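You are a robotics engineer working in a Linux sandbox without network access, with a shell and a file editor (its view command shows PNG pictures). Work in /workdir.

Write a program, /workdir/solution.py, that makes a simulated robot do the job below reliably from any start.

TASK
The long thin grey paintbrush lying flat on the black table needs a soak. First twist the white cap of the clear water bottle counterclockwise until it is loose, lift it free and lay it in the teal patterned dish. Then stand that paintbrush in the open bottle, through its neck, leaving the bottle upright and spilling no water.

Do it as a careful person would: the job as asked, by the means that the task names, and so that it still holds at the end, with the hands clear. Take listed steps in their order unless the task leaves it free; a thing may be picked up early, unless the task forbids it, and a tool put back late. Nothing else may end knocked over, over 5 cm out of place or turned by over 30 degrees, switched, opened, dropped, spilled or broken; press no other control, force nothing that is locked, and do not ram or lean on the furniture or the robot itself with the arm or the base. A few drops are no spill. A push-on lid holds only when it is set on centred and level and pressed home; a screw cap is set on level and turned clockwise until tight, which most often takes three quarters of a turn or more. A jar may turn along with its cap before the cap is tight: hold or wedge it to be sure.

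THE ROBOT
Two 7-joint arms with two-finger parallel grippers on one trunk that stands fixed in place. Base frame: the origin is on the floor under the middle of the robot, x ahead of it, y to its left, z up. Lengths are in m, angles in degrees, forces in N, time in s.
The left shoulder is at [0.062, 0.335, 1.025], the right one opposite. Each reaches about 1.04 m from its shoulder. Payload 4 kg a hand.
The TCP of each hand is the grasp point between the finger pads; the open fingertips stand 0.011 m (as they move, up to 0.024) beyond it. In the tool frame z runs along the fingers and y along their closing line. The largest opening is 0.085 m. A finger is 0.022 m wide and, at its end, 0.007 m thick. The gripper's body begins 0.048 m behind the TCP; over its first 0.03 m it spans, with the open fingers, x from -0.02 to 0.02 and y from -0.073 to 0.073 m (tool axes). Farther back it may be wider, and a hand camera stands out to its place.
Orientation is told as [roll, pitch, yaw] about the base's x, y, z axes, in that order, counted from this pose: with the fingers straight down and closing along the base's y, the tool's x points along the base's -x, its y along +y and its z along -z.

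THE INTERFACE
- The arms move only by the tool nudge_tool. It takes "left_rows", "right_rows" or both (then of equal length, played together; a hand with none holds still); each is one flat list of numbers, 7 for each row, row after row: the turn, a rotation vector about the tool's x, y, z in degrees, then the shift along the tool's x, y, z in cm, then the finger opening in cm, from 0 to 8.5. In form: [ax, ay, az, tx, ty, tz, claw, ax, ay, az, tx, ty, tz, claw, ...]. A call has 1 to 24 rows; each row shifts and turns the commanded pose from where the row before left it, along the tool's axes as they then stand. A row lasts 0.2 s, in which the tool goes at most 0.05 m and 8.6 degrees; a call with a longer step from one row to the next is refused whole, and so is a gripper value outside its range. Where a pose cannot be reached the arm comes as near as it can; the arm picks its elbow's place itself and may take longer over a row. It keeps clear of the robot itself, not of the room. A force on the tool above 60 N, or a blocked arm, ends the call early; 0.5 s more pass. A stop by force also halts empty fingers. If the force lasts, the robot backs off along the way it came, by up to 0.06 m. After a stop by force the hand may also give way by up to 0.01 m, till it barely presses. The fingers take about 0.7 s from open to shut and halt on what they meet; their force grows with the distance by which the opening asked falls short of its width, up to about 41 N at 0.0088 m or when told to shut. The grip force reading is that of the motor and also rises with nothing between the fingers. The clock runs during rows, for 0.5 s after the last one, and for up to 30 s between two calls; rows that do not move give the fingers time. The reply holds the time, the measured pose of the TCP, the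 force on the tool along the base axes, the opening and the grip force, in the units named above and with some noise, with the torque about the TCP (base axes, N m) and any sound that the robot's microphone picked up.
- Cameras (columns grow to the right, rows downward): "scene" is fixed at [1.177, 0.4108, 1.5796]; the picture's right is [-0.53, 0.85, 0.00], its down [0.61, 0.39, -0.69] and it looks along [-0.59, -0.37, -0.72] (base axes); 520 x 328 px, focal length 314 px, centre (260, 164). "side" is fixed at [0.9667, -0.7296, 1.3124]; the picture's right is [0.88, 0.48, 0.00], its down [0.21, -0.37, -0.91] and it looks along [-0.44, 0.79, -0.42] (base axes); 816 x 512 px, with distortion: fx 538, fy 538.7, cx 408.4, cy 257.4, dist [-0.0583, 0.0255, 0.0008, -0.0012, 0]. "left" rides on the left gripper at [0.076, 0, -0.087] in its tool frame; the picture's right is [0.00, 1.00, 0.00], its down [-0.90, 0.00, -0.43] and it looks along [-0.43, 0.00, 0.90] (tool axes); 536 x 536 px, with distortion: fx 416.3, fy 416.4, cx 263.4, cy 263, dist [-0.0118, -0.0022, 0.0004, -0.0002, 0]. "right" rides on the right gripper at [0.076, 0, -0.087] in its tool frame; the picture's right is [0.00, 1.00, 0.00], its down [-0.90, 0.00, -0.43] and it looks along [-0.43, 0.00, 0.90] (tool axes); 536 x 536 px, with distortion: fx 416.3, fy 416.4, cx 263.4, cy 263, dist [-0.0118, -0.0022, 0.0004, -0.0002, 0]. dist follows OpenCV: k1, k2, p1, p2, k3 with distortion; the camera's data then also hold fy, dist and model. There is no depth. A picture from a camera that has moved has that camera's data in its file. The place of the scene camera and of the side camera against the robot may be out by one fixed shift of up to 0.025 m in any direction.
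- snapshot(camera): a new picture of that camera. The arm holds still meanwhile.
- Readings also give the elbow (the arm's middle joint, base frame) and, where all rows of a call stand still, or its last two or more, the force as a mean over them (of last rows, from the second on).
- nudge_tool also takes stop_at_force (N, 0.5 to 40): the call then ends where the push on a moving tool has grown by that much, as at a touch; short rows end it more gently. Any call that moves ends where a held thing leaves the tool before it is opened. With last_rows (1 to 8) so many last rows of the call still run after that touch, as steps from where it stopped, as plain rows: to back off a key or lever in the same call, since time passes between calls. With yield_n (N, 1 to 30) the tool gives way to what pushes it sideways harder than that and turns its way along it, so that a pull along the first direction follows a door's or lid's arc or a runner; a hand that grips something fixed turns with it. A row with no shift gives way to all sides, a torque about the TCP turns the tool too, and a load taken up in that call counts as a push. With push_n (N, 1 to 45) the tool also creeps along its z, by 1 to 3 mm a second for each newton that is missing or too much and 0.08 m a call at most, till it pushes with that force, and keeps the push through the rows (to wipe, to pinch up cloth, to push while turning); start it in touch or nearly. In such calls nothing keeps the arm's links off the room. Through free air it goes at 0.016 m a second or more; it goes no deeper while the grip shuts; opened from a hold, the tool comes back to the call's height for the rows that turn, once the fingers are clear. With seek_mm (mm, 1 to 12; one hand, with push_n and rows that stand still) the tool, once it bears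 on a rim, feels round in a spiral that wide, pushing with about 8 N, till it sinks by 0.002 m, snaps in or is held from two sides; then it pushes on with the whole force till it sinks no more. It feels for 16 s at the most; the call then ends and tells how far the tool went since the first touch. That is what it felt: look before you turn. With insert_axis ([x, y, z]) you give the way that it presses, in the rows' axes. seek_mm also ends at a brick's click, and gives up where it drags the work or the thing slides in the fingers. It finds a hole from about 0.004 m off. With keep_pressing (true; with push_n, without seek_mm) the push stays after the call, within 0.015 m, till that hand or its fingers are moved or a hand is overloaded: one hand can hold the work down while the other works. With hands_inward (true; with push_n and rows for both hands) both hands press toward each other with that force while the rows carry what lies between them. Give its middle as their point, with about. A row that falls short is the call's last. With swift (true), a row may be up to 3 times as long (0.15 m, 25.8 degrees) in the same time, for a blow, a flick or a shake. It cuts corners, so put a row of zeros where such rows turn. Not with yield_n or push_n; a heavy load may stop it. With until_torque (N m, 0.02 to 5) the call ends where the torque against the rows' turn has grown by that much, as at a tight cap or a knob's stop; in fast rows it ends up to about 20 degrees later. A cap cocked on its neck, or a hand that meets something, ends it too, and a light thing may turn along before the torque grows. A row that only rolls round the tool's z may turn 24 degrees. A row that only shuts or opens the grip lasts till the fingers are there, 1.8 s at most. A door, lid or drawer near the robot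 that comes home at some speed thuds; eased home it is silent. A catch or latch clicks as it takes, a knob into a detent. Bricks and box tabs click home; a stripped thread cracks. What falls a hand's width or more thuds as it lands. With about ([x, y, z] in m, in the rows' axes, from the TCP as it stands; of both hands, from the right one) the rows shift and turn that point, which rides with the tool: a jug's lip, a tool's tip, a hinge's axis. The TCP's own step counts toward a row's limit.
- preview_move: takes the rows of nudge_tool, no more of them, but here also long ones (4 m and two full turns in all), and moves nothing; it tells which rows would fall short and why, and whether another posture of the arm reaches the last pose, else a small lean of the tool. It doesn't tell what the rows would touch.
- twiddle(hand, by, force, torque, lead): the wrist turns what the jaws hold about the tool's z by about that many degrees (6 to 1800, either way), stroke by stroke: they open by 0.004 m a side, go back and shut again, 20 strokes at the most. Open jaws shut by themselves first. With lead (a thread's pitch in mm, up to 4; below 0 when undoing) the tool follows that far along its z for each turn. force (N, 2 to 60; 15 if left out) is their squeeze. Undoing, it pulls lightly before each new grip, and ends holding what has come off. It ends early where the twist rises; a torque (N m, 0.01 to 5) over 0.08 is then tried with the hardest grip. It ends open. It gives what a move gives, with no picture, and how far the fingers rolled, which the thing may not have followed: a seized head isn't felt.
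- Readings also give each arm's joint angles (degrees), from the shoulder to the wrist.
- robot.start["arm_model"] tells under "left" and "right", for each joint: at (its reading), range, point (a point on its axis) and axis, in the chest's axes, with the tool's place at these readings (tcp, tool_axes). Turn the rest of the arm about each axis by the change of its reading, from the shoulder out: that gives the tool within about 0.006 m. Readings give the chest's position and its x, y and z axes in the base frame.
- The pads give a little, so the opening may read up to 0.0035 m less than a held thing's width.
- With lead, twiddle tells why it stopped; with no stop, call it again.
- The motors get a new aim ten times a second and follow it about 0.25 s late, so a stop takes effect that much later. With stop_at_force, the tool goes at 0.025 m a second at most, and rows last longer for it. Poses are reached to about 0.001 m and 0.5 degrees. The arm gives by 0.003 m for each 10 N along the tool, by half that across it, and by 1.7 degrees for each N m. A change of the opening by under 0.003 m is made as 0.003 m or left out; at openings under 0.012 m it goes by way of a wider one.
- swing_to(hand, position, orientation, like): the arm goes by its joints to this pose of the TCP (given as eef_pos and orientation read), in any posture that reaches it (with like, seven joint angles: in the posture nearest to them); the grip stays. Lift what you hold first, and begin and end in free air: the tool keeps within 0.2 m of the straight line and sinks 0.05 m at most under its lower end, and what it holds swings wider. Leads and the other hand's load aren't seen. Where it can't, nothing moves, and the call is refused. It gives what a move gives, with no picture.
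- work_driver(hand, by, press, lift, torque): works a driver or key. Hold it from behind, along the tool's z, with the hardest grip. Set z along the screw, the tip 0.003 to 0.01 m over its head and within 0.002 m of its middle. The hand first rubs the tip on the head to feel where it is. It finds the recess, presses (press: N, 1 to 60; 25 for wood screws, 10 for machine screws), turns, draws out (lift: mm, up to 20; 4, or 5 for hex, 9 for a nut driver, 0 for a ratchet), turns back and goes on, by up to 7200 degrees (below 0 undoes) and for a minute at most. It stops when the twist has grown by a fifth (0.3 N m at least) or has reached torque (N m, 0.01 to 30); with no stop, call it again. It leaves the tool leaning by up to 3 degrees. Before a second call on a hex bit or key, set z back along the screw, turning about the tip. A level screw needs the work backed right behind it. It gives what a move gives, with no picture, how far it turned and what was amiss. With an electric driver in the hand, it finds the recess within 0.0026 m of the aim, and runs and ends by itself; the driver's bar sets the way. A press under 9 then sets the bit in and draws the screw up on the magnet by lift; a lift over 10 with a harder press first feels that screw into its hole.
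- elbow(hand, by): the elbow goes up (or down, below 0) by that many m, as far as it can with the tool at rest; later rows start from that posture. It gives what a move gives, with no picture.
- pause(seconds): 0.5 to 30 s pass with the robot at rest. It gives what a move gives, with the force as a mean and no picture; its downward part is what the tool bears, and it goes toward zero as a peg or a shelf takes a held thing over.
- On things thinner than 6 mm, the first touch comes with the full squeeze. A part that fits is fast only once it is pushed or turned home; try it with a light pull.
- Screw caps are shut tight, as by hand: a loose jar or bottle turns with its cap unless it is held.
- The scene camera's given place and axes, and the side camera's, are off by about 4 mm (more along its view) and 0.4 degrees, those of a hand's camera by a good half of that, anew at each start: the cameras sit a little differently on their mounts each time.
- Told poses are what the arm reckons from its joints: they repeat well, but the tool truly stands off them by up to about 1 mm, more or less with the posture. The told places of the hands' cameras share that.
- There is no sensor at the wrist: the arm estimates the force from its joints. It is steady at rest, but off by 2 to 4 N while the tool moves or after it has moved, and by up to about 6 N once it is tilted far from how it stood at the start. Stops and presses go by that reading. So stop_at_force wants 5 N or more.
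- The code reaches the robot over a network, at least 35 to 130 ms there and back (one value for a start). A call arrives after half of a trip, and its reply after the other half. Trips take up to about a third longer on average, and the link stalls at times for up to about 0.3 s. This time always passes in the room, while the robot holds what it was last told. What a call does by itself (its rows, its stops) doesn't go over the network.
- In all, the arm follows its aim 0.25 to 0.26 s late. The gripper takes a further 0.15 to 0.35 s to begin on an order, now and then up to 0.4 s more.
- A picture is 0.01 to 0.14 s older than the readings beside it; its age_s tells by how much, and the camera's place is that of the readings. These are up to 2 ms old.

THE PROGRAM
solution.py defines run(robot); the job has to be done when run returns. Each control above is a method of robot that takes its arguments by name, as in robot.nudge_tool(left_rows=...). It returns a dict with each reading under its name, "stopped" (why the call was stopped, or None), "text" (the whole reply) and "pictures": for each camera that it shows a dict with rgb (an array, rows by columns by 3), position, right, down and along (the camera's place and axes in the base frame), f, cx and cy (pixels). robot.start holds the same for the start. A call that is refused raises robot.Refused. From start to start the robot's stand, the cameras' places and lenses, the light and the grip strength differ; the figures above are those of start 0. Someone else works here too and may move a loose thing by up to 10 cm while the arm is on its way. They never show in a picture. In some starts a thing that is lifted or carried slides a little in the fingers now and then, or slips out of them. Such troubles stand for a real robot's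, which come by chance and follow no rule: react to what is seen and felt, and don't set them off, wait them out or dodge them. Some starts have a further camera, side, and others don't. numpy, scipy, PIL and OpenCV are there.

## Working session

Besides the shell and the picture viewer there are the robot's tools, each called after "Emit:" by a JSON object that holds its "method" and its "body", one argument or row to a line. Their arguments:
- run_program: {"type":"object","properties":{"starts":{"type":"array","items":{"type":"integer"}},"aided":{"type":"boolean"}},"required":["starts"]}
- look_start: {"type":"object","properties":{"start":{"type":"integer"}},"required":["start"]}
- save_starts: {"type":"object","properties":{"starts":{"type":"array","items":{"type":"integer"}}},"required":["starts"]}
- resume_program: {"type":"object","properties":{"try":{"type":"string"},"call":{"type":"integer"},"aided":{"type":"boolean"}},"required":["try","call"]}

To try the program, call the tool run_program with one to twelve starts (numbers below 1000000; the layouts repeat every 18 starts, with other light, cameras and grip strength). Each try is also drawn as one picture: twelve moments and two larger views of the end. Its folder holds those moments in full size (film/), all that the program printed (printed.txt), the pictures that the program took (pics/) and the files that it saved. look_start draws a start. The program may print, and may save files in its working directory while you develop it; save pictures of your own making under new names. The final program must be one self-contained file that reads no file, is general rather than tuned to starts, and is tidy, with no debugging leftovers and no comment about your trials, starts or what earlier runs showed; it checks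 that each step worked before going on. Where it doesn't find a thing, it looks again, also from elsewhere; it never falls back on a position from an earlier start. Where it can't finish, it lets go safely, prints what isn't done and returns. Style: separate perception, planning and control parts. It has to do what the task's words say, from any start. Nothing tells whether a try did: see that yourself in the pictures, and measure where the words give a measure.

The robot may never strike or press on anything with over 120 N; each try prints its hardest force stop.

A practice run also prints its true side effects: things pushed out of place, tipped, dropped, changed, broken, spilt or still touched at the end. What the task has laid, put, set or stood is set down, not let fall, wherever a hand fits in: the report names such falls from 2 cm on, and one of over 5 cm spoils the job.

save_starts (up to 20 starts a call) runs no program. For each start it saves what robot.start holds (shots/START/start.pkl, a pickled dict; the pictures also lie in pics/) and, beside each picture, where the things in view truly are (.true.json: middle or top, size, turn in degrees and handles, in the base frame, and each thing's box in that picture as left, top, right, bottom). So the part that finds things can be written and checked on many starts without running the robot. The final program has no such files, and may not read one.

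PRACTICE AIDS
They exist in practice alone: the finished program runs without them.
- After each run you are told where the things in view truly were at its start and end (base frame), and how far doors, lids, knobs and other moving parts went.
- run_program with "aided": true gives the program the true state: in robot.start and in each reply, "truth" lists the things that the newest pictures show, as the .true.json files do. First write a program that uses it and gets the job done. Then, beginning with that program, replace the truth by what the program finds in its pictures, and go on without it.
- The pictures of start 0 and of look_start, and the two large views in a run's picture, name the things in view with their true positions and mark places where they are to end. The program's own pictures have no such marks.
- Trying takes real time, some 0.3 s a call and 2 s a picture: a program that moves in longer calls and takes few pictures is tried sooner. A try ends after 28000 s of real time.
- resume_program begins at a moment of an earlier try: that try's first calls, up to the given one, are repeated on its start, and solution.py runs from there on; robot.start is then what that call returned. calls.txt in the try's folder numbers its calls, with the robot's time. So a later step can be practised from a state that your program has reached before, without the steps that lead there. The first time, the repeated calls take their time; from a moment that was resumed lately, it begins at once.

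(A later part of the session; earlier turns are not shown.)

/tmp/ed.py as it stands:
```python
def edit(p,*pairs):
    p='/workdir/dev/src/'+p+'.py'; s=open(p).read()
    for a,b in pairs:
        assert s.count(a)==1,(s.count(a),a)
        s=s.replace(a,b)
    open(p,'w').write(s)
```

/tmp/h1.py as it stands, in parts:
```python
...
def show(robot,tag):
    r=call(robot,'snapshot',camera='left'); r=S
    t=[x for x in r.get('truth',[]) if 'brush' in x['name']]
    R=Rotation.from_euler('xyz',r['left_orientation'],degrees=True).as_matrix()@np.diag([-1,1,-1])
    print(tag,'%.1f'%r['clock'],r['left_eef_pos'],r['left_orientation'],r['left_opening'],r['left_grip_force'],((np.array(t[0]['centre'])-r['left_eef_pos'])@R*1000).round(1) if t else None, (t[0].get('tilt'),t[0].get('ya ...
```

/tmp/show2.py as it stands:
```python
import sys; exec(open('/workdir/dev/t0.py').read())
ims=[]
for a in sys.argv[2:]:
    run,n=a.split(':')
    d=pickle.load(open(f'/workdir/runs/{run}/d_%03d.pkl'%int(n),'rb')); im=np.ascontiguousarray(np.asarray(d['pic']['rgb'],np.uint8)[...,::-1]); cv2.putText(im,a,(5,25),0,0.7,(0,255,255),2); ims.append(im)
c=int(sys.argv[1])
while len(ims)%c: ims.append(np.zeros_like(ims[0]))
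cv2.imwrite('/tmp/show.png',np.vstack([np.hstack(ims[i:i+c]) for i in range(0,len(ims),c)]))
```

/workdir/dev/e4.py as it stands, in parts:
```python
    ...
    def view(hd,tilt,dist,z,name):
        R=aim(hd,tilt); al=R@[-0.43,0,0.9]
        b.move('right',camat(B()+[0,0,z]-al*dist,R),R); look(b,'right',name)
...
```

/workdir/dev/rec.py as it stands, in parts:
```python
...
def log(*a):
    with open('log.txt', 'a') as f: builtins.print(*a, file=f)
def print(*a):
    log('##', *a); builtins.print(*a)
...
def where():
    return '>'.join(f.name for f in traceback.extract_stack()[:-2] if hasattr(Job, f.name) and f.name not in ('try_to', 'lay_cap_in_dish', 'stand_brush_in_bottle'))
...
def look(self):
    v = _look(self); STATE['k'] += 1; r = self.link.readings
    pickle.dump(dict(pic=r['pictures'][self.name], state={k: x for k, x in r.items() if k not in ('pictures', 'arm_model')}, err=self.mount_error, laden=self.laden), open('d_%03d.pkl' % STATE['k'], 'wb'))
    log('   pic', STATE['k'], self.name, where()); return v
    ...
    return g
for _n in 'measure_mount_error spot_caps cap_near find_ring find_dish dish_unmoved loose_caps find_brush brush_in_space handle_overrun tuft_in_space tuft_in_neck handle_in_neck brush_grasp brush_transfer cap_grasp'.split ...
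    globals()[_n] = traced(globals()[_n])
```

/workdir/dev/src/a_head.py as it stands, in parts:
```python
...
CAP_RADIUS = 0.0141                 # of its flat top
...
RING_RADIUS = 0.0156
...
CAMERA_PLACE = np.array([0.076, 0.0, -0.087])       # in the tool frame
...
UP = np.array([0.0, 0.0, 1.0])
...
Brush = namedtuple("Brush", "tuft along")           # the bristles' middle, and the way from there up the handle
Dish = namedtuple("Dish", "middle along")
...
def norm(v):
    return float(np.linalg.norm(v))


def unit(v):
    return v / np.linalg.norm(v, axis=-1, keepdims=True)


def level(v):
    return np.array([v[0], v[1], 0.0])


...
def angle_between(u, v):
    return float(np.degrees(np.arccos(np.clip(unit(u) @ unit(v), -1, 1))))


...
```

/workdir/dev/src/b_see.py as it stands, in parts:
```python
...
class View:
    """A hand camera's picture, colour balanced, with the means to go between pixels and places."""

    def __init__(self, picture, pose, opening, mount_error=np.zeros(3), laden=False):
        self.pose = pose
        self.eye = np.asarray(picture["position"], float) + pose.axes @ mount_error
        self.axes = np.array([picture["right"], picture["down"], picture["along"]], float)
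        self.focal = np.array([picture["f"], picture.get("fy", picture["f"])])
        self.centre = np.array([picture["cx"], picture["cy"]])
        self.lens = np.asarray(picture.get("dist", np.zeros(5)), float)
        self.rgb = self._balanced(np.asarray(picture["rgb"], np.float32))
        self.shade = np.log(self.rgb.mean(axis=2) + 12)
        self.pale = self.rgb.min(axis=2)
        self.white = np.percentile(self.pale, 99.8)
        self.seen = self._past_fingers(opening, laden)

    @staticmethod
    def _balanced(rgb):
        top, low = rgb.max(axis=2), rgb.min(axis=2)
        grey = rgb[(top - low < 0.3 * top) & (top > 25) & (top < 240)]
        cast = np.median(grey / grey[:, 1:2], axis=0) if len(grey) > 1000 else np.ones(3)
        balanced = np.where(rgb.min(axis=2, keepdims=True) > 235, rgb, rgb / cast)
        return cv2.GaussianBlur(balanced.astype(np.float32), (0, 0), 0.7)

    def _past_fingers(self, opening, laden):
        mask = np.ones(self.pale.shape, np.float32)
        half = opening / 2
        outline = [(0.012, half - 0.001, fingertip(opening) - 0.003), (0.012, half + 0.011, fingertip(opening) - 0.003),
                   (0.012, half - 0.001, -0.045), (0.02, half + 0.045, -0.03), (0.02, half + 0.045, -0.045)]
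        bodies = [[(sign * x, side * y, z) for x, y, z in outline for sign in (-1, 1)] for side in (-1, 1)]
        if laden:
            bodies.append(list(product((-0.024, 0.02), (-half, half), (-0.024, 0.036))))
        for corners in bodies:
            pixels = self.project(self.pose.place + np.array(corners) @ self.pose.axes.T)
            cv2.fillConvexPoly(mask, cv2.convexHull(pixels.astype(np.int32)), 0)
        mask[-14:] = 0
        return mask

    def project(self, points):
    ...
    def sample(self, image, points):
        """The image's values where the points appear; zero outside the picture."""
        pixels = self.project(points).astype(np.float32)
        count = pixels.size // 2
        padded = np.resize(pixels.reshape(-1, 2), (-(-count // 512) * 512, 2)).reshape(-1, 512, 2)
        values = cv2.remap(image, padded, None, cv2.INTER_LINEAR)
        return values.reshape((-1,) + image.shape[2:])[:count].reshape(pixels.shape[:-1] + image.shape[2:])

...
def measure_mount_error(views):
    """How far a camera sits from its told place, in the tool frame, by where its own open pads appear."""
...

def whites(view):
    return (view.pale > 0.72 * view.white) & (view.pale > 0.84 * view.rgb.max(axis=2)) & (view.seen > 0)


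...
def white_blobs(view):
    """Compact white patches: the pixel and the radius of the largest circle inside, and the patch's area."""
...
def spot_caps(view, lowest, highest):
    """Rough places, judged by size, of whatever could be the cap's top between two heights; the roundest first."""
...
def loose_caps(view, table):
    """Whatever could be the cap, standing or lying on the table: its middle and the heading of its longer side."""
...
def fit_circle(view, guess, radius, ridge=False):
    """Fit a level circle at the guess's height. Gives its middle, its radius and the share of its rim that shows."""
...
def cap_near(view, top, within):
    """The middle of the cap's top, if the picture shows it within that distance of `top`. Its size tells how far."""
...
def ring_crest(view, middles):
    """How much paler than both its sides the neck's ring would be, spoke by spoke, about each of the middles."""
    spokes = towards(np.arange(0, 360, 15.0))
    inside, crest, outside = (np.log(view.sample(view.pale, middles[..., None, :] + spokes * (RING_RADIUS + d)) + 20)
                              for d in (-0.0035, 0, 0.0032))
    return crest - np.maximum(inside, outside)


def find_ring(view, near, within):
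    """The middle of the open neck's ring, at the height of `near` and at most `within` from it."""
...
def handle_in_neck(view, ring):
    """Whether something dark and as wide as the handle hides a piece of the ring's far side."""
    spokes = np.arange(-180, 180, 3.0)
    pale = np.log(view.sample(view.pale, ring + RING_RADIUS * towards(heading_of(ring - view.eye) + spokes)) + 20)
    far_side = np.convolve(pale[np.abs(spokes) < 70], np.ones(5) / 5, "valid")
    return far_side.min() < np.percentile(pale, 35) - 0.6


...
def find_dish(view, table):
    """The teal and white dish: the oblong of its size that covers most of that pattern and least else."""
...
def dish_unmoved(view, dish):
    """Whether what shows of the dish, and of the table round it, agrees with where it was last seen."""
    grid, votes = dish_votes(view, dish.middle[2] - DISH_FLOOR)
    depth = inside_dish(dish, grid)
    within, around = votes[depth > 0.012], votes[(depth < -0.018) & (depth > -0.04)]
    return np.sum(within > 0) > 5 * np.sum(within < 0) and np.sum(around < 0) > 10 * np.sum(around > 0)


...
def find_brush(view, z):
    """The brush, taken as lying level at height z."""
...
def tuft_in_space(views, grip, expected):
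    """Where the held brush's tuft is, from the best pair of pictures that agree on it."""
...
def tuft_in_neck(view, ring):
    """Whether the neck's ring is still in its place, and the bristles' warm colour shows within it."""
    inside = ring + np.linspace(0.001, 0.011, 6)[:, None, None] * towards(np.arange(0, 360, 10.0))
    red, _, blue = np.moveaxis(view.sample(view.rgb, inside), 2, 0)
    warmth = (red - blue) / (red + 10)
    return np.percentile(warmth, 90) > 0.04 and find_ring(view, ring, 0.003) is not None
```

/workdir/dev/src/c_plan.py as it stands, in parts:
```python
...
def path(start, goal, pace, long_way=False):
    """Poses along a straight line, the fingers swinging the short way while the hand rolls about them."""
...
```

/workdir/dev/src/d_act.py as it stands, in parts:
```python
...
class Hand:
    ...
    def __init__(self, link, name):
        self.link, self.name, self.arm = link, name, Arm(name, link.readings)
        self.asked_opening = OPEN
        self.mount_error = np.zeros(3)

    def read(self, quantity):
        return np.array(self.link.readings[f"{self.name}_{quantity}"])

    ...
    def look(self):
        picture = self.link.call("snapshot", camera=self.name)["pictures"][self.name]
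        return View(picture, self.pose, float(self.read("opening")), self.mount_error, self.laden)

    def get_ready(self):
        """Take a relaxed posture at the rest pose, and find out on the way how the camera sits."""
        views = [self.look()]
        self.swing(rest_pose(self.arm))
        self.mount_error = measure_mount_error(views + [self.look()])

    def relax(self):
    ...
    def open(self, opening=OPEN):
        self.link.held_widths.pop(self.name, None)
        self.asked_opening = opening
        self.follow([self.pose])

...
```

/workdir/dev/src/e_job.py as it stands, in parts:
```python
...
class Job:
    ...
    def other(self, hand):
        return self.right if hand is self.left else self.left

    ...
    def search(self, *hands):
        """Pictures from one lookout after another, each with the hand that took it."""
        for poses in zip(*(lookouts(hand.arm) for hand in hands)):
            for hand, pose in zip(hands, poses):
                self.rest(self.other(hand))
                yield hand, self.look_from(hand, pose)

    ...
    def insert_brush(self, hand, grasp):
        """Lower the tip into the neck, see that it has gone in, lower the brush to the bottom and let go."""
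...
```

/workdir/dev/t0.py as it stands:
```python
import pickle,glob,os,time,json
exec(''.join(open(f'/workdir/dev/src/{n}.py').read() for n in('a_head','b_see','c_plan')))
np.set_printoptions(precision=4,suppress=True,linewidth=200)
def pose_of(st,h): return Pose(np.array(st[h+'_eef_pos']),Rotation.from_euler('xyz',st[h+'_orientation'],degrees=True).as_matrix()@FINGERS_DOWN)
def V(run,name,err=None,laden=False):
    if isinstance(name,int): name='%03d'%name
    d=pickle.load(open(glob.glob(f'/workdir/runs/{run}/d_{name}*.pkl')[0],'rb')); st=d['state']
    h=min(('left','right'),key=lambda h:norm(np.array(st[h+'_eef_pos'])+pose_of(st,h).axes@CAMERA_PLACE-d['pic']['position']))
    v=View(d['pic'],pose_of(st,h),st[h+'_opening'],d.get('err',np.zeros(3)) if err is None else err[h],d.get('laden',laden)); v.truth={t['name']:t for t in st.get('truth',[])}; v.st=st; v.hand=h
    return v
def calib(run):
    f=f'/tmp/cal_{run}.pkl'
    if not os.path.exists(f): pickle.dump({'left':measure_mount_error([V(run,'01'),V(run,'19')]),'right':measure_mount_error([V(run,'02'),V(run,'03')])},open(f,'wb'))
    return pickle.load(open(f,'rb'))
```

```bash
cd /workdir/runs; echo == 82; grep -v "nudge\|swing" 032_start82/log.txt | cut -c1-150 | head -90 | awk 'NR>4' | sed 's/locate_bottle>//; s/>look_from//' | paste - - | cut -c1-200 | head -32; grep -n -B8 "not in the dish" 032_start82/log.txt | grep -v nudge | cut -c1-150;  echo == 103; grep -B5 -A3 refused 032_start103/log.txt | cut -c1-220; echo == 48; grep -B22 "has not got" 032_start48/log.txt | cut -c1-200
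```

```text
== 82
   pic 4 right 	       measure_mount_error [ 0.0012 -0.0019 -0.0024]
   pic 5 right search	       spot_caps ([ 0.7716 -0.1366  0.9347] [ 1.0428 -0.2162  0.8098])
   pic 6 right cap_from_above	       cap_near [ 0.7676 -0.1396  0.9548]
   pic 7 right cap_from_above	       cap_near None
   pic 8 right search	       spot_caps ([0.8982 0.0617 0.9394])
   pic 9 right cap_from_above	       cap_near None
   pic 10 right search	       spot_caps ()
   pic 11 right search	       spot_caps ([ 1.1083 -0.0347  0.9842] [1.0677 0.0034 0.9105])
   pic 12 right search	       spot_caps ([1.0947 0.0395 0.9969] [ 0.7669 -0.143   0.9443] [1.1829 0.3093 0.8035])
   pic 13 right cap_from_above	       cap_near None
## Trouble: the bottle is not to be found.	   pic 14 right search
       spot_caps ([ 0.6845 -0.0595  1.0664])	   pic 15 right cap_from_above
       cap_near None	   pic 16 right search
       spot_caps ([0.9193 0.0661 0.9111] [0.6743 0.2243 0.9854])	   pic 17 right cap_from_above
       cap_near None	   pic 18 right search
       spot_caps ()	   pic 19 right search
       spot_caps ([ 1.144  -0.0085  0.9562] [ 1.0225 -0.0394  0.9674])	   pic 20 right search
       spot_caps ([ 0.7662 -0.1331  0.9712] [1.1676 0.2982 0.8181] [1.1601 0.0529 0.9404] [0.8358 0.0089 1.0915])	   pic 21 right cap_from_above
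       cap_near [ 0.767  -0.1395  0.9562]	   pic 22 right cap_from_above
       cap_near None	   pic 23 right cap_from_above
       cap_near None	## Trouble: the bottle is not to be found.
   pic 24 right search	       spot_caps ()
   pic 25 right search	       spot_caps ([ 0.7637 -0.1307  0.9613])
   pic 26 right cap_from_above	       cap_near None
   pic 27 right search	       spot_caps ()
   pic 28 right search	       spot_caps ([1.1647 0.006  0.9358] [ 1.0625 -0.0029  0.9195])
   pic 29 right search	       spot_caps ([1.095  0.0413 0.997 ] [1.1641 0.2956 0.8231])
## Trouble: the bottle is not to be found.	   pic 30 right search
       spot_caps ([ 0.8262 -0.0588  1.0422])	   pic 31 right cap_from_above
       cap_near None	   pic 32 right search
       spot_caps ([0.6783 0.1719 1.058 ] [0.9648 0.0731 0.85  ])	   pic 33 right cap_from_above
       cap_near None	   pic 34 right search
181-   pic 46 right cap_is_in_dish>look_from
182-       find_dish ([ 0.751  -0.3658  0.7432] [ 0.9511 -0.309   0.    ])
183-       loose_caps ()
185-   pic 47 right cap_is_in_dish>look_from
186-       find_dish ([ 0.7497 -0.3616  0.7432] [ 0.9703 -0.2419  0.    ])
187-       loose_caps ()
188:## Trouble: the cap is not in the dish.
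== 103
114 220 insert_brush nudge l 1 [0.7603, -0.1246, 0.9384] 0.0403 F [-0.7, 0.1, -1.1] T [0.02, -0.21, 0.12] q [  -4   77  -49   77 -119   33    2] Lz 0.9384 
115 222 insert_brush nudge l 6 [0.7603, -0.1246, 0.9989] 0.0403 F [-0.6, 1.0, -1.8] T [-0.23, -0.34, -0.25] q [  -5   71  -51   78 -120   30   -1] Lz 0.9989 
116 223 let_go nudge r 1 [0.7347, -0.239, 0.9859] 0.0851 F [0.9, 0.8, 1.4] T [-0.19, -0.07, -0.11] q [ -43  102 -114   69   46   57   62] Lz 0.9984 
117 226 let_go>rest>travel nudge r 13 [0.6126, -0.3549, 1.1555] 0.0851 F [-1.7, 1.3, 1.6] T [-0.22, 0.03, -0.02] q [-52  31 -84  79  46  70 -29] Lz 0.9984 
118 226 let_go swing r 0 [0.6126, -0.3549, 1.1555] 0.0851 F [-1.7, 1.3, 1.6] T [-0.22, 0.03, -0.02] q [-52  31 -84  79  46  70 -29] Lz 0.9984 
## Trouble: a move was refused (it found no way there; nothing moved).
119 228 let_go nudge l 1 [0.7597, -0.125, 0.9985] 0.0851 F [-1.3, 0.3, -2.5] T [-0.23, -0.35, -0.04] q [  -4   71  -51   78 -121   30   -1] Lz 0.9985 
120 234 let_go>rest>travel nudge l 24 [0.6103, 0.355, 1.1559] 0.0851 F [-0.7, 0.3, 0.8] T [-0.28, -0.1, -0.21] q [ -51   43 -102   80 -117  -82  140] Lz 1.1559 
121 242 let_go swing l 0 [0.6119, 0.3548, 1.1549] 0.0851 F [0.4, 0.7, 0.4] T [-0.15, -0.04, -0.21] q [-4 11 -1 81 -2 57  4] Lz 1.1549 
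== 48
       find_brush None
85 156 pick_up_brush>locate_brush>search>rest>travel nudge l 9 [0.613, 0.3548, 1.1544] 0.0853 F [1.9, -1.9, -1.2] T [0.14, 0.26, -0.06] q [-22  13 -24  80   6  57  -1] Lz 1.1544 
86 160 pick_up_brush>locate_brush>search>look_from>travel nudge r 9 [0.6607, -0.0017, 1.1562] 0.0853 F [-3.0, 3.4, -3.3] T [-0.11, -0.56, -0.32] q [ 17  33 -26  51  18  69  -8] Lz 1.1546 
   pic 21 right pick_up_brush>locate_brush>search>look_from
       find_brush ([0.833  0.3702 0.7449] [-0.9997 -0.025   0.    ])
88 163 pick_up_brush>locate_brush>measure_brush>look_from>travel nudge r 8 [0.647, 0.2691, 0.9904] 0.0853 F [-3.5, 1.9, -2.9] T [0.19, -0.58, -0.4] q [ 39  56 -23  40  24  50 -10] Lz 1.1546 
   pic 22 right pick_up_brush>locate_brush>measure_brush>look_from
90 165 pick_up_brush>locate_brush>measure_brush>look_from>travel nudge r 2 [0.6478, 0.2158, 0.9889] 0.0853 F [-2.8, 1.6, -2.7] T [0.15, -0.51, -0.33] q [ 32  51 -26  53  25  44  -9] Lz 1.1546 
   pic 23 right pick_up_brush>locate_brush>measure_brush>look_from
       find_brush ([0.8314 0.3694 0.7449] [-1.      0.0045  0.    ])
       find_brush ([0.8325 0.3699 0.7449] [-0.9999 -0.0145  0.    ])
       brush_in_space ([0.8307 0.3687 0.7475] [-0.9902  0.0403 -0.1335])
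       brush_grasp (left ([0.6539 0.3687 0.7637] [[ 0.9994  0.005   0.0349] [ 0.005  -1.      0.0002] [ 0.0349 -0.     -0.9994]]) ([-0.0006  0.      0.0189] [0.9994 0.     0.0349] 0.1880) -55.0985 [0.
92 171 pick_up_brush>hover>rest>travel nudge r 15 [0.6124, -0.3545, 1.1555] 0.0853 F [-1.7, 2.2, -2.9] T [-0.05, -0.49, -0.25] q [-17  12 -17  81   4  57   0] Lz 1.1546 
93 172 pick_up_brush>hover>travel nudge l 5 [0.6459, 0.3692, 0.988] 0.0853 F [2.5, -0.4, -2.0] T [-0.05, 0.26, -0.14] q [-13  41 -20  60  13  79  -5] Lz 0.988 
94 174 pick_up_brush>hover nudge l 1 [0.6456, 0.3687, 0.9872] 0.0235 F [2.7, -0.7, -2.5] T [-0.1, 0.34, -0.12] q [-13  41 -20  60  13  79  -5] Lz 0.9872 
95 176 pick_up_brush>hover nudge l 9 [0.6527, 0.3684, 0.8121] 0.0241 F [1.9, -0.6, -0.7] T [0.07, 0.34, -0.19] q [-13  52 -18  73  17  56  -8] Lz 0.8121 
   pic 24 left pick_up_brush
       handle_overrun 0.0030
97 181 pick_up_brush>grip_brush nudge l 19 [0.6509, 0.3681, 0.7641] 0.0241 F [2.7, -1.1, 0.3] T [-0.02, 0.54, 0.13] q [-12  55 -16  75  18  50  -8] Lz 0.7641 stopped in row 19 (left hand): the force o
98 182 pick_up_brush>grip_brush nudge l 1 [0.6509, 0.3682, 0.7641] 0.0 F [2.9, -1.2, -0.7] T [0.0, 0.52, 0.09] q [-12  55 -16  75  18  50  -8] Lz 0.7641 
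99 183 pick_up_brush>grip_brush nudge l 1 [0.6509, 0.3683, 0.7641] 0.0241 F [2.5, -1.0, -1.3] T [0.01, 0.46, 0.04] q [-12  55 -16  75  18  50  -8] Lz 0.7641 
## Trouble: the left hand has not got the brush.
```

```bash
cd /workdir/runs; for s in 95 111 99 86 103; do echo == $s; grep "pic" 032_start$s/log.txt | grep "^   pic" | awk '{print $4}' | sed 's/>look_from//' | uniq -c | tr '\n' ' ' | tr -s ' '; echo; grep -c "unscrew_cap>cap_comes_off" 032_start$s/log.txt; done
```

```text
== 95
 4 1 locate_bottle>search 2 locate_bottle>cap_from_above 1 locate_dish>search 4 hold_bottle>check_cap 2 carry_cap_to_dish 1 cap_is_in_dish 1 locate_bottle>open_neck_near 1 pick_up_brush>locate_brush>search 2 pick_up_brush>locate_brush>measure_brush 1 pick_up_brush 1 pick_up_brush>locate_brush>search 2 pick_up_brush>locate_brush>measure_brush 1 pick_up_brush 2 insert_brush>aim_brush>sight_brush 1 insert_brush 1 brush_is_in_bottle 
9
== 111
 4 1 locate_bottle>search 3 locate_bottle>cap_from_above 1 locate_dish>search 4 hold_bottle>check_cap 2 carry_cap_to_dish 1 cap_is_in_dish 1 locate_bottle>open_neck_near 4 pick_up_brush>locate_brush>search 2 pick_up_brush>locate_brush>measure_brush 1 pick_up_brush 2 insert_brush>aim_brush>sight_brush 1 insert_brush 1 brush_is_in_bottle 
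8
== 99
 4 1 locate_bottle>search 3 locate_bottle>cap_from_above 1 locate_dish>search 4 hold_bottle>check_cap 2 carry_cap_to_dish 1 cap_is_in_dish 1 locate_bottle>open_neck_near 1 pick_up_brush>locate_brush>search 2 pick_up_brush>locate_brush>measure_brush 1 pick_up_brush 1 pick_up_brush>locate_brush>search 2 pick_up_brush>locate_brush>measure_brush 1 pick_up_brush 2 insert_brush>aim_brush>sight_brush 1 insert_brush 1 brush_is_in_bottle 
8
== 86
 4 1 locate_bottle>search 2 locate_bottle>cap_from_above 1 locate_dish>search 4 hold_bottle>check_cap 2 carry_cap_to_dish 1 cap_is_in_dish 1 locate_bottle>open_neck_near 1 pick_up_brush>locate_brush>search 2 pick_up_brush>locate_brush>measure_brush 1 pick_up_brush 5 pick_up_brush>locate_brush>search 2 pick_up_brush>locate_brush>measure_brush 1 pick_up_brush 2 insert_brush>aim_brush>sight_brush 1 insert_brush 1 brush_is_in_bottle 
8
== 103
 4 1 locate_bottle>search 3 locate_bottle>cap_from_above 1 locate_dish>search 4 hold_bottle>check_cap 2 carry_cap_to_dish 1 cap_is_in_dish 1 locate_bottle>open_neck_near 1 pick_up_brush>locate_brush>search 2 pick_up_brush>locate_brush>measure_brush 1 pick_up_brush 1 pick_up_brush>locate_brush>search 2 pick_up_brush>locate_brush>measure_brush 1 pick_up_brush 2 insert_brush>aim_brush>sight_brush 1 insert_brush 1 brush_is_in_bottle 
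9
```

```bash
cd /workdir; python3 /tmp/show2.py 3 032_start82:5 032_start82:7 032_start82:46 032_start48:17 032_start48:24 032_start48:23; for s in 95 99 86 103 48 111; do echo == $s; grep "find_brush\|handle_overrun" runs/032_start$s/log.txt | cut -c1-70 | tr -s ' ' | tr '\n' ';'; echo; done
```

```text
== 95
 find_brush ([0.7797 0.3202 0.7463] [-1. -0.0012 0. ]); find_brush ([0.7802 0.3203 0.7463] [-1. 0.0033 0. ]); find_brush ([0.7806 0.318 0.7463] [-1. 0.0054 0. ]); handle_overrun None; find_brush ([0.7717 0.2869 0.7463] [-0.999 0.0439 0. ]); find_brush ([0.7714 0.2859 0.7463] [-0.9989 0.0479 0. ]); find_brush ([0.7719 0.2854 0.7463] [-0.9989 0.0459 0. ]); handle_overrun 0.0010;
== 99
 find_brush ([0.8299 0.371 0.7455] [-0.9998 -0.0222 0. ]); find_brush ([0.8298 0.3695 0.7455] [-1. 0.0033 0. ]); find_brush ([0.8299 0.3698 0.7455] [-1. 0.0023 0. ]); handle_overrun None; find_brush ([0.846 0.408 0.7455] [-0.9942 0.1075 0. ]); find_brush ([0.8447 0.4076 0.7455] [-0.992 0.1259 0. ]); find_brush ([0.8451 0.4079 0.7455] [-0.9921 0.1257 0. ]); handle_overrun 0.0060;
== 86
 find_brush ([0.783 0.3225 0.747 ] [-1. -0.0052 0. ]); find_brush ([0.7832 0.3229 0.747 ] [-1. 0.0023 0. ]); find_brush ([0.7824 0.3226 0.747 ] [-1. -0.0033 0. ]); handle_overrun None; find_brush None; find_brush None; find_brush None; find_brush None; find_brush ([0.7641 0.4453 0.747 ] [-0.9215 -0.3884 0. ]); find_brush ([0.7635 0.4432 0.747 ] [-0.927 -0.3752 0. ]); find_brush ([0.7633 0.4434 0.747 ] [-0.9275 -0.3739 0. ]); handle_overrun 0.0090;
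== 103
 find_brush ([0.8314 0.3228 0.7452] [-1. -0.0049 0. ]); find_brush ([0.8318 0.3212 0.7452] [-1. 0.0002 0. ]); find_brush ([0.8316 0.3219 0.7452] [-1. 0.0008 0. ]); handle_overrun None; find_brush ([0.8415 0.376 0.7452] [-0.9937 -0.1119 0. ]); find_brush ([0.8423 0.3741 0.7452] [-0.994 -0.109 0. ]); find_brush ([0.8422 0.3756 0.7452] [-0.9936 -0.1132 0. ]); handle_overrun 0.0050;
== 48
 find_brush None; find_brush None; find_brush None; find_brush ([0.833 0.3702 0.7449] [-0.9997 -0.025 0. ]); find_brush ([0.8314 0.3694 0.7449] [-1. 0.0045 0. ]); find_brush ([0.8325 0.3699 0.7449] [-0.9999 -0.0145 0. ]); handle_overrun 0.0030; find_brush ([0.835 0.4031 0.7449] [-0.998 -0.0626 0. ]); find_brush ([0.8355 0.4029 0.7449] [-0.9999 -0.0164 0. ]); find_brush ([0.8356 0.4033 0.7449] [-0.9998 -0.0176 0. ]); handle_overrun None; find_brush ([0.8348 0.4029 0.7449] [-0.9971 -0.0762 0. ]); find_brush ([0.8356 0.4019 0.7449] [-0.9999 -0.0149 0. ]); find_brush ([0.8348 0.4035 0.7449] [-0.9998 -0.0176 0. ]); handle_overrun None;
== 111
 find_brush None; find_brush None; find_brush None; find_brush ([0.8307 0.3733 0.7455] [-0.9975 -0.0711 0. ]); find_brush ([0.8305 0.371 0.7455] [-1. -0.0047 0. ]); find_brush ([0.8306 0.3709 0.7455] [-0.9998 -0.0202 0. ]); handle_overrun 0.0030;
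```

View /tmp/show.png

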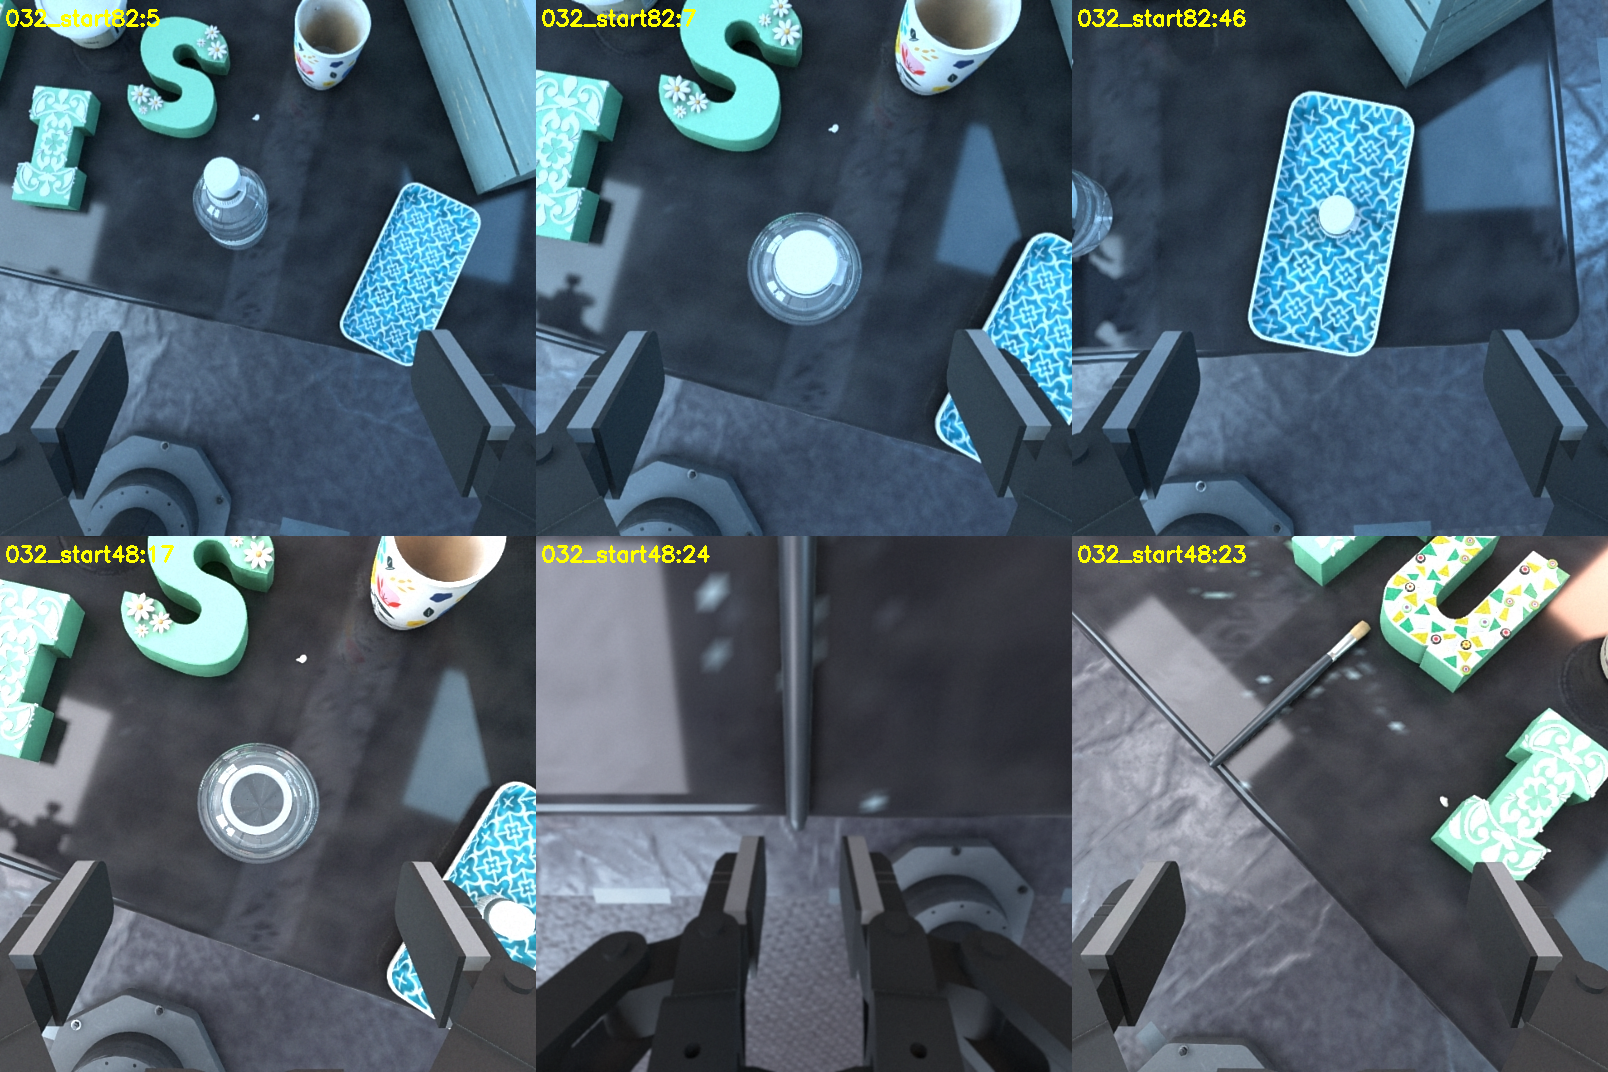

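```bash
cd /workdir/dev; cat > reg.py <<'EOF'
import os; os.environ['OMP_NUM_THREADS']='1'
exec(open('/workdir/dev/t0.py').read())
cv2.setNumThreads(1)
import re,sys,collections
from multiprocessing import Pool
AUG={'as is':(1,1,1),'dark':(.6,.6,.6),'x1.4':(1.4,1.4,1.4),'x1.8':(1.8,1.8,1.8),'blue':(.85,1.05,1.25),'warm':(1.25,1.05,.85),'green':(1.0,1.2,1.0),'mag':(1.15,.97,1.15)}
def load(run,n,g):
    d=pickle.load(open(f'/workdir/runs/{run}/d_%03d.pkl'%n,'rb')); st=d['state']
    h=min(('left','right'),key=lambda h:norm(np.array(st[h+'_eef_pos'])+pose_of(st,h).axes@CAMERA_PLACE-d['pic']['position']))
    p=dict(d['pic']); p['rgb']=np.clip(np.asarray(p['rgb'],np.float32)*g,0,255).round().astype(np.uint8)
    v=View(p,pose_of(st,h),st[h+'_opening'],d['err'],d['laden']); v.st=st; return v
def vec(s): return np.array([float(x) for x in s.split()])
def cases(run):
    L=open(f'/workdir/runs/{run}/log.txt').read(); out=[]
    if 'SHIFT bottle' in L: return out
    m=re.search(r'pic (\d+) right hold_bottle>check_cap\n\s+cap_near \[(.*?)\]',L)
    if not m: return out
    top=vec(m[2]); out.append(('spot',run,5,top)); out.append(('cap',run,int(m[1]),top))
    for m in list(re.finditer(r'pic (\d+) right locate_bottle>cap_from_above>look_from\n\s+cap_near \[',L))[:1]: out.append(('cap26',run,int(m[1]),top))
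    m=re.findall(r'pic (\d+) right hold_bottle>check_cap\n\s+cap_near \[(.*?)\]',L)
    if len(m)>3: out.append(('capheld',run,int(m[3][0]),vec(m[3][1])))
    m=re.search(r'pic (\d+) right cap_is_in_dish>look_from\n\s+find_dish \(\[(.*?)\] \[(.*?)\]',L)
    if m:
        dish=Dish(vec(m[2]),vec(m[3])); out.append(('incap',run,int(m[1]),dish))
        out.append(('dish',run,5,dish))
        for n in re.findall(r'pic (\d+) right carry_cap_to_dish\n',L)[1:2]: out.append(('unmoved',run,int(n),dish))
    m=re.search(r'pic (\d+) right locate_bottle>open_neck_near>look_from\n\s+find_ring \[(.*?)\]',L)
    if m: out.append(('ring',run,int(m[1]),vec(m[2])))
    m=re.search(r'pic (\d+) \w+ pick_up_brush>locate_brush>measure_brush>look_from\n\s+find_brush \(\[(.*?)\] \[(.*?)\]\)\n\s+find_brush \(\[(.*?)\] \[(.*?)\]',L)
    if m:
        b=Brush(vec(m[4]),unit(vec(m[5]))); out.append(('brush',run,int(m[1]),b))
        m=re.search(r'pic (\d+) left pick_up_brush>locate_brush>search>look_from',L); out.append(('brushfar',run,int(m[1]),b))
    m=re.search(r'pic (\d+) right insert_brush>aim_brush>sight_brush>look_from\n\s+find_ring \[(.*?)\]\n\s+tuft_in_space None\n.*\n\s+pic (\d+) right insert_brush.*\n\s+find_ring \[(.*?)\]\n\s+tuft_in_space \[(.*?)\]',L)
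    if m:
        out.append(('ringside',run,int(m[1]),vec(m[2]))); out.append(('ringside2',run,int(m[3]),vec(m[4]))); out.append(('tuft',run,int(m[1]),vec(m[5])))
        k=re.search(r'pic (\d+) right insert_brush\n(.*find_ring \[(.*?)\]\n)?\s+tuft_in_neck True',L)
        if k and k[3]: out.append(('inneck',run,int(k[1]),vec(k[3])))
    m=re.search(r'pic (\d+) right brush_is_in_bottle>look_from\n\s+find_ring \[(.*?)\]\n\s+handle_in_neck True',L)
    if m: out.append(('final',run,int(m[1]),vec(m[2])))
    return out
def test(a):
    (kind,run,n,x),aug=a; g=np.array(AUG[aug]); v=load(run,n,g)
    if kind=='spot': return any(angle_between(p-v.eye,x-v.eye)<1.5 and norm(p-x)<0.045 for p in spot_caps(v,0.8,1.1))
    if kind.startswith('cap'): p=cap_near(v,x+[0.002,0,0.002],0.02); return p is not None and norm(level(p-x))<0.002 and abs(p[2]-x[2])<(0.008 if kind=='cap26' else 0.004)
    if kind=='incap': return any(norm(level(m-x.middle))<0.02 for m,h in loose_caps(v,0.74))
    if kind=='dish': d=find_dish(v,0.74); return d is not None and norm(level(d.middle-x.middle))<0.012
    if kind=='unmoved': return bool(dish_unmoved(v,x))
    if kind.startswith('ring'): p=find_ring(v,x+[0.003,0.002,0],0.12 if 'side' in kind else 0.02); return p is not None and norm(p-x)<0.001
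    if kind.startswith('brush'): b=find_brush(v,x.tuft[2]); return b is not None and norm(b.tuft-x.tuft)<0.007 and angle_between(b.along,x.along)<(5 if 'far' in kind else 1.5)
    if kind=='tuft':
        ps=pose_of(v.st,'left'); grip=ps.place+0.0188*ps.axes[:,2]; p=tuft_in_space([v,load(run,n+1,g)],grip,grip-0.178*UP); return p is not None and norm(level(p-x))<0.001 and norm(p-x)<0.004
    if kind=='inneck': return bool(tuft_in_neck(v,x))
    if kind=='final': p=find_ring(v,x,0.012); return p is not None and bool(handle_in_neck(v,p))
if __name__=='__main__':
    runs=[os.path.basename(os.path.dirname(f)) for f in sorted(glob.glob('/workdir/runs/*/log.txt')) if re.search(sys.argv[1],f)]
    C=[c for r in runs for c in cases(r) if re.fullmatch(sys.argv[2],c[0])]
    augs=[a for a in AUG if len(sys.argv)<4 or re.fullmatch(sys.argv[3],a)]
    A=[(c,a) for c in C for a in augs]
    with Pool(2) as p: R=p.map(test,A,4)
    T=collections.defaultdict(list)
    for (c,a),r in zip(A,R): T[c[0],a].append((r,c[1][-8:].strip('_start')+':%d'%c[2]))
    print('%-10s'%'',*['%7s'%a for a in augs])
    for k in dict.fromkeys(c[0] for c in C): print('%-10s'%k,*['%7s'%('%d/%d'%(sum(r for r,_ in T[k,a]),len(T[k,a]))) for a in augs],' ',[n for r,n in T[k,augs[0]] if not r][:8])
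EOF
time python3 reg.py '013_|032_' '.*'
```

```text
             as is    dark    x1.4    x1.8    blue    warm   green     mag
spot         23/23   23/23   18/23    5/23   11/23   21/23   21/23   23/23   []
cap          23/23   22/23   11/23    0/23   14/23   20/23   21/23   23/23   []
cap26        22/23   22/23    9/23    0/23   19/23   19/23   20/23   23/23   ['82:6']
capheld      23/23   23/23   11/23    0/23   13/23   20/23   21/23   23/23   []
incap        22/23   21/23   23/23   23/23   10/23   22/23   22/23   23/23   ['82:46']
dish         23/23   23/23   20/23   13/23   20/23   23/23   23/23   23/23   []
unmoved      23/23   23/23   23/23   19/23   23/23   23/23   23/23   23/23   []
ring         23/23   23/23   23/23    4/23   23/23   23/23   23/23   23/23   []
brush        23/23   23/23   14/23    0/23   16/23   20/23   22/23   22/23   []
brushfar     21/23   21/23   18/23    1/23   18/23   21/23   21/23   21/23   ['111:18', '48:18']
ringside     21/22   21/22   15/22    1/22   22/22   21/22   22/22   21/22   ['21:26']
ringside2    22/22   22/22   20/22   10/22   22/22   22/22   22/22   22/22   []
tuft         21/22   21/22   14/22    0/22    1/22   20/22   20/22   21/22   ['48:36']
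inneck       22/22   22/22   22/22   14/22   18/22   22/22   22/22   22/22   []
final        22/22   22/22   22/22   18/22   22/22   22/22   22/22   22/22   []
real	6m17.603s
user	10m16.249s
sys	0m53.595s
```

```bash
cd /workdir/dev; cat > t11.py <<'EOF'
exec(open('/workdir/dev/t0.py').read())
rows=[]
for s in range(118):
    st=pickle.load(open(f'/workdir/shots/{s}/start.pkl','rb'))
    for h in ('left','right'):
        im=np.asarray(st['pictures'][h]['rgb'],float); rows.append((s,h,*np.median(im[60:300].reshape(-1,3),axis=0),np.mean(im.max(2)>250)))
A=np.array([r[2:] for r in rows])
for name,v in (('G',A[:,1]),('R/G',A[:,0]/A[:,1]),('B/G',A[:,2]/A[:,1]),('R/B',A[:,0]/A[:,2])):
    m=np.median(v); o=np.argsort(v)
    print(name,round(m,2),np.percentile(v/m,[0,1,5,16,84,95,99,100]).round(2),[rows[i][:2] for i in o[:4]],[rows[i][:2] for i in o[-4:]])
for s in (82,13,117,99): print([np.round(r[2:],2) for r in rows if r[0]==s and r[1]=='right'])
rows=[]
for f in sorted(glob.glob('/workdir/runs/*/d_004.pkl')):
    im=np.asarray(pickle.load(open(f,'rb'))['pic']['rgb'],float); rows.append((f.split('/')[-2],*im[340:480,200:330].reshape(-1,3).mean(0)))
D={r[0].split('start')[1]:np.array(r[1:]) for r in rows}; m=np.median(list(D.values()),axis=0); print(m,len(D))
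print(sorted((round(float((v/m)[1]),2),k) for k,v in D.items())[-8:]); print([(k,(v/m).round(2).tolist()) for k,v in sorted(D.items(),key=lambda kv:kv[1][0]/kv[1][2])[:4]],[(k,(v/m).round(2).tolist()) for k,v in sorted(D.items(),key=lambda kv:kv[1][0]/kv[1][2])[-4:]])
EOF
python3 t11.py
```

```text
G 90.0 [0.78 0.8  0.86 0.92 1.13 1.2  1.27 1.89] [(95, 'left'), (28, 'right'), (64, 'left'), (14, 'left')] [(103, 'right'), (1, 'left'), (39, 'left'), (13, 'right')]
R/G 0.99 [0.76 0.89 0.93 0.96 1.04 1.07 1.09 1.14] [(82, 'right'), (18, 'left'), (2, 'left'), (99, 'right')] [(64, 'left'), (6, 'right'), (80, 'left'), (10, 'left')]
B/G 1.09 [0.91 0.93 0.95 0.97 1.03 1.05 1.08 1.18] [(10, 'left'), (31, 'left'), (31, 'right'), (109, 'right')] [(99, 'right'), (2, 'left'), (18, 'left'), (82, 'right')]
R/B 0.9 [0.65 0.82 0.89 0.94 1.08 1.11 1.16 1.25] [(82, 'right'), (18, 'left'), (2, 'left'), (99, 'right')] [(31, 'left'), (6, 'right'), (80, 'left'), (10, 'left')]
[array([ 79.  , 105.  , 135.  ,   0.03])]
[array([157. , 170. , 192. ,   0.2])]
[array([103.  , 108.  , 127.  ,   0.02])]
[array([ 77.  ,  87.  , 103.  ,   0.01])]
[76.2079 76.9925 86.0315] 61
[(1.15, '21'), (1.16, '117'), (1.17, '47'), (1.17, '48'), (1.2, '18'), (1.21, '3'), (1.26, '39'), (1.93, '13')]
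[('82', [0.82, 1.05, 1.21]), ('99', [0.86, 0.95, 1.03]), ('34', [0.88, 0.94, 0.98]), ('38', [0.89, 0.93, 0.98])] [('39', [1.29, 1.26, 1.18]), ('6', [1.03, 0.96, 0.92]), ('43', [1.0, 0.93, 0.88]), ('31', [1.07, 1.01, 0.93])]
```

```bash
cd /workdir/dev; cat > t12.py <<'EOF'
exec(open('/workdir/dev/reg.py').read().replace("__name__=='__main__'","0"))
runs=[os.path.basename(os.path.dirname(f)) for f in sorted(glob.glob('/workdir/runs/*/log.txt')) if re.search('013_|032_|019_',f)]
M=collections.defaultdict(list)
for r in runs:
    for k,run,n,x in cases(r):
        im=np.asarray(pickle.load(open(f'/workdir/runs/{run}/d_%03d.pkl'%n,'rb'))['pic']['rgb'],float)
        M[k].append([np.median(im[...,1]),*np.median(im[...,[0,2]]/(im[...,1:2]+.1),axis=(0,1))])
for k,v in M.items(): v=np.array(v); print('%-10s'%k,np.percentile(v[:,0],[0,50,100]),np.median(v[:,1:],axis=0))
v=pickle.load(open('/workdir/runs/032_start110/d_007.pkl','rb'))['pic']['rgb']; print(np.asarray(v)[255:270,255:270].mean((0,1)))
v=pickle.load(open('/workdir/runs/032_start82/d_007.pkl','rb'))['pic']['rgb']; print(np.asarray(v)[255:270,255:270].mean((0,1)))
EOF
python3 t12.py
```

```text
spot       [56. 72. 89.] [0.9741 1.0629]
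cap        [53. 64. 74.] [0.9797 1.0594]
cap26      [54. 65. 78.] [0.9789 1.0591]
capheld    [56. 63. 76.] [0.9774 1.0557]
incap      [59. 70. 86.] [0.9651 1.0974]
dish       [56. 72. 89.] [0.9741 1.0629]
unmoved    [48. 59. 72.] [0.9476 1.0611]
ring       [53. 62. 77.] [0.9797 1.0628]
brush      [60. 77. 90.] [0.9974 1.0568]
brushfar   [58. 70. 79.] [0.9904 1.0612]
ringside   [ 68.  90. 110.] [0.9869 1.028 ]
ringside2  [100. 119. 139.] [0.9841 1.0287]
tuft       [ 68.  90. 110.] [0.9869 1.028 ]
inneck     [ 94. 113. 132.] [0.9828 1.0301]
final      [102. 117. 137.] [0.9858 1.0268]
[254.6756 254.7022 254.7022]
[220.8889 254.2044 254.04  ]
```

```bash
cd /workdir/dev; python3 - <<'EOF'
exec(open('/tmp/ed.py').read())
s=open('/workdir/dev/src/b_see.py').read()
old=s[s.index('    @staticmethod\n    def _balanced'):s.index('    def _past_fingers')]
new='''    @staticmethod
    def _balanced(rgb, gamma):
        """The colours without their cast. One that is at the sensor's limit is taken to be as strong as any other."""
        top = rgb.max(axis=2)
        plain = rgb[(top > 25) & (top < 240)] + 1
        balanced = rgb / (np.median(plain / plain[:, 1:2], axis=0) if len(plain) > 1000 else 1)
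        balanced = np.minimum(np.where(rgb > 245, balanced.max(axis=2, keepdims=True), balanced), 255)
        return cv2.GaussianBlur((255 * (balanced / 255) ** gamma).astype(np.float32), (0, 0), 0.7)

'''
edit('b_see',(old,new),('def __init__(self, picture, pose, opening, mount_error=np.zeros(3), laden=False):','def __init__(self, picture, pose, opening, mount_error, gamma, laden):'),
 ('self._balanced(np.asarray(picture["rgb"], np.float32))','self._balanced(np.asarray(picture["rgb"], np.float32), gamma)'),
 ('def whites(view):','''def measure_gamma(view):
    """The power that darkens an overexposed camera's pictures till the dark work top looks dark."""
    return max(1.0, np.log(0.31) / np.log(min(np.median(view.rgb) / 255, 0.75)))


def whites(view):'''))
edit('d_act',('self.mount_error = np.zeros(3)\n','self.mount_error, self.gamma = np.zeros(3), 1.0\n'),
 ('self.mount_error, self.laden)','self.mount_error, self.gamma, self.laden)'),
 ('''find out on the way how the camera sits."""''','''find out on the way how the camera sits and how bright it is."""'''),
 ('''        self.mount_error = measure_mount_error(views + [self.look()])
''','''        views.append(self.look())
        self.mount_error, self.gamma = measure_mount_error(views), measure_gamma(views[-1])
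'''))
s=open('reg.py').read()
s=s.replace("def load(run,n,g):","import functools\n@functools.lru_cache(None)\ndef gam(run,h,g): return measure_gamma(load(run,2 if h=='left' else 4,np.array(g),1.0))\ndef load(run,n,g,gamma=None):").replace("d['err'],d['laden'])","d['err'],gamma or gam(run,h,tuple(g)),d['laden'])")
open('reg.py','w').write(s)
s=open('t0.py').read()
s=s.replace("else err[h],d.get('laden',laden))","else err[h],d.get('gamma',1.0),d.get('laden',laden))"); open('t0.py','w').write(s)
s=open('rec.py').read()
s=s.replace("err=self.mount_error,","err=self.mount_error, gamma=self.gamma,").replace("'measure_mount_error ","'measure_gamma measure_mount_error "); open('rec.py','w').write(s)
EOF
time python3 reg.py '013_|032_' '.*' 'as is|x1.4|x1.8|blue|warm'
```

```text
             as is    x1.4    x1.8    blue    warm
spot         23/23   23/23   17/23   23/23   22/23   []
cap          23/23   14/23    1/23   23/23   22/23   []
cap26        23/23   13/23    0/23   23/23   21/23   []
capheld      23/23   12/23    0/23   23/23   22/23   []
incap        23/23   23/23   23/23   23/23   22/23   []
dish         23/23   23/23   23/23   23/23   23/23   []
unmoved      23/23   23/23   23/23   23/23   23/23   []
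ring         23/23   23/23   10/23   23/23   23/23   []
brush        23/23   17/23    2/23   23/23   23/23   []
brushfar     21/23   23/23    8/23   22/23   22/23   ['111:18', '48:18']
ringside     21/22   15/22    0/22   21/22   20/22   ['21:26']
ringside2    22/22   20/22    3/22   22/22   22/22   []
tuft         20/22   14/22    1/22   20/22   20/22   ['48:36', '82:60']
inneck       22/22   22/22   20/22   22/22   22/22   []
final        22/22   22/22   22/22   22/22   22/22   []
real	3m42.738s
user	6m7.226s
sys	0m33.251s
```

```bash
cd /workdir/dev; cat > t13.py <<'EOF'
exec(open('/workdir/dev/reg.py').read().replace("__name__=='__main__'","0"))
runs=['032_start'+s for s in ('117','110','73','86','51')]
kinds=sys.argv[1].split(','); rows=[]
for kind in kinds:
  for aug in sys.argv[2].split(','):
    ims=[]
    for r in runs:
        for c in cases(r):
            if c[0]!=kind: continue
            v=load(r,c[2],np.array(AUG[aug])); x=c[3] if isinstance(c[3],np.ndarray) else c[3][0]
            u=v.project(x).astype(int); im=cv2.copyMakeBorder(v.rgb.astype(np.uint8),80,80,80,80,0)[u[1]+10:u[1]+150,u[0]+10:u[0]+150]
            im=cv2.resize(im[...,::-1],(280,280),interpolation=cv2.INTER_CUBIC); ok=test((c,aug)); t=''
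            if kind.startswith('cap'):
                m,rad,sh=fit_circle(v,x,CAP_RADIUS); t='r%.1f s%.2f b%d'%(rad*1000,sh,len([1 for p,_,_ in white_blobs(v) if norm(p-u)<15]))
            if kind.startswith('ring'):
                m,rad,sh=fit_circle(v,x,RING_RADIUS,True); t='r%.1f s%.2f c%.2f'%(rad*1000,sh,np.clip(ring_crest(v,x)/0.2,-.5,1).mean())
            if kind in('brush','tuft'): t=str(v.sample(v.rgb,x).astype(int))
            cv2.putText(im,f'{int(ok)} {t}',(3,18),0,0.55,(0,0,255),2); ims.append(im)
    rows.append(np.hstack(ims+[np.zeros_like(ims[0])]*(5-len(ims))))
cv2.imwrite('/tmp/show.png',np.vstack(rows))
EOF
python3 t13.py cap,ringside x1.4,x1.8
```

```text
(no output)
```

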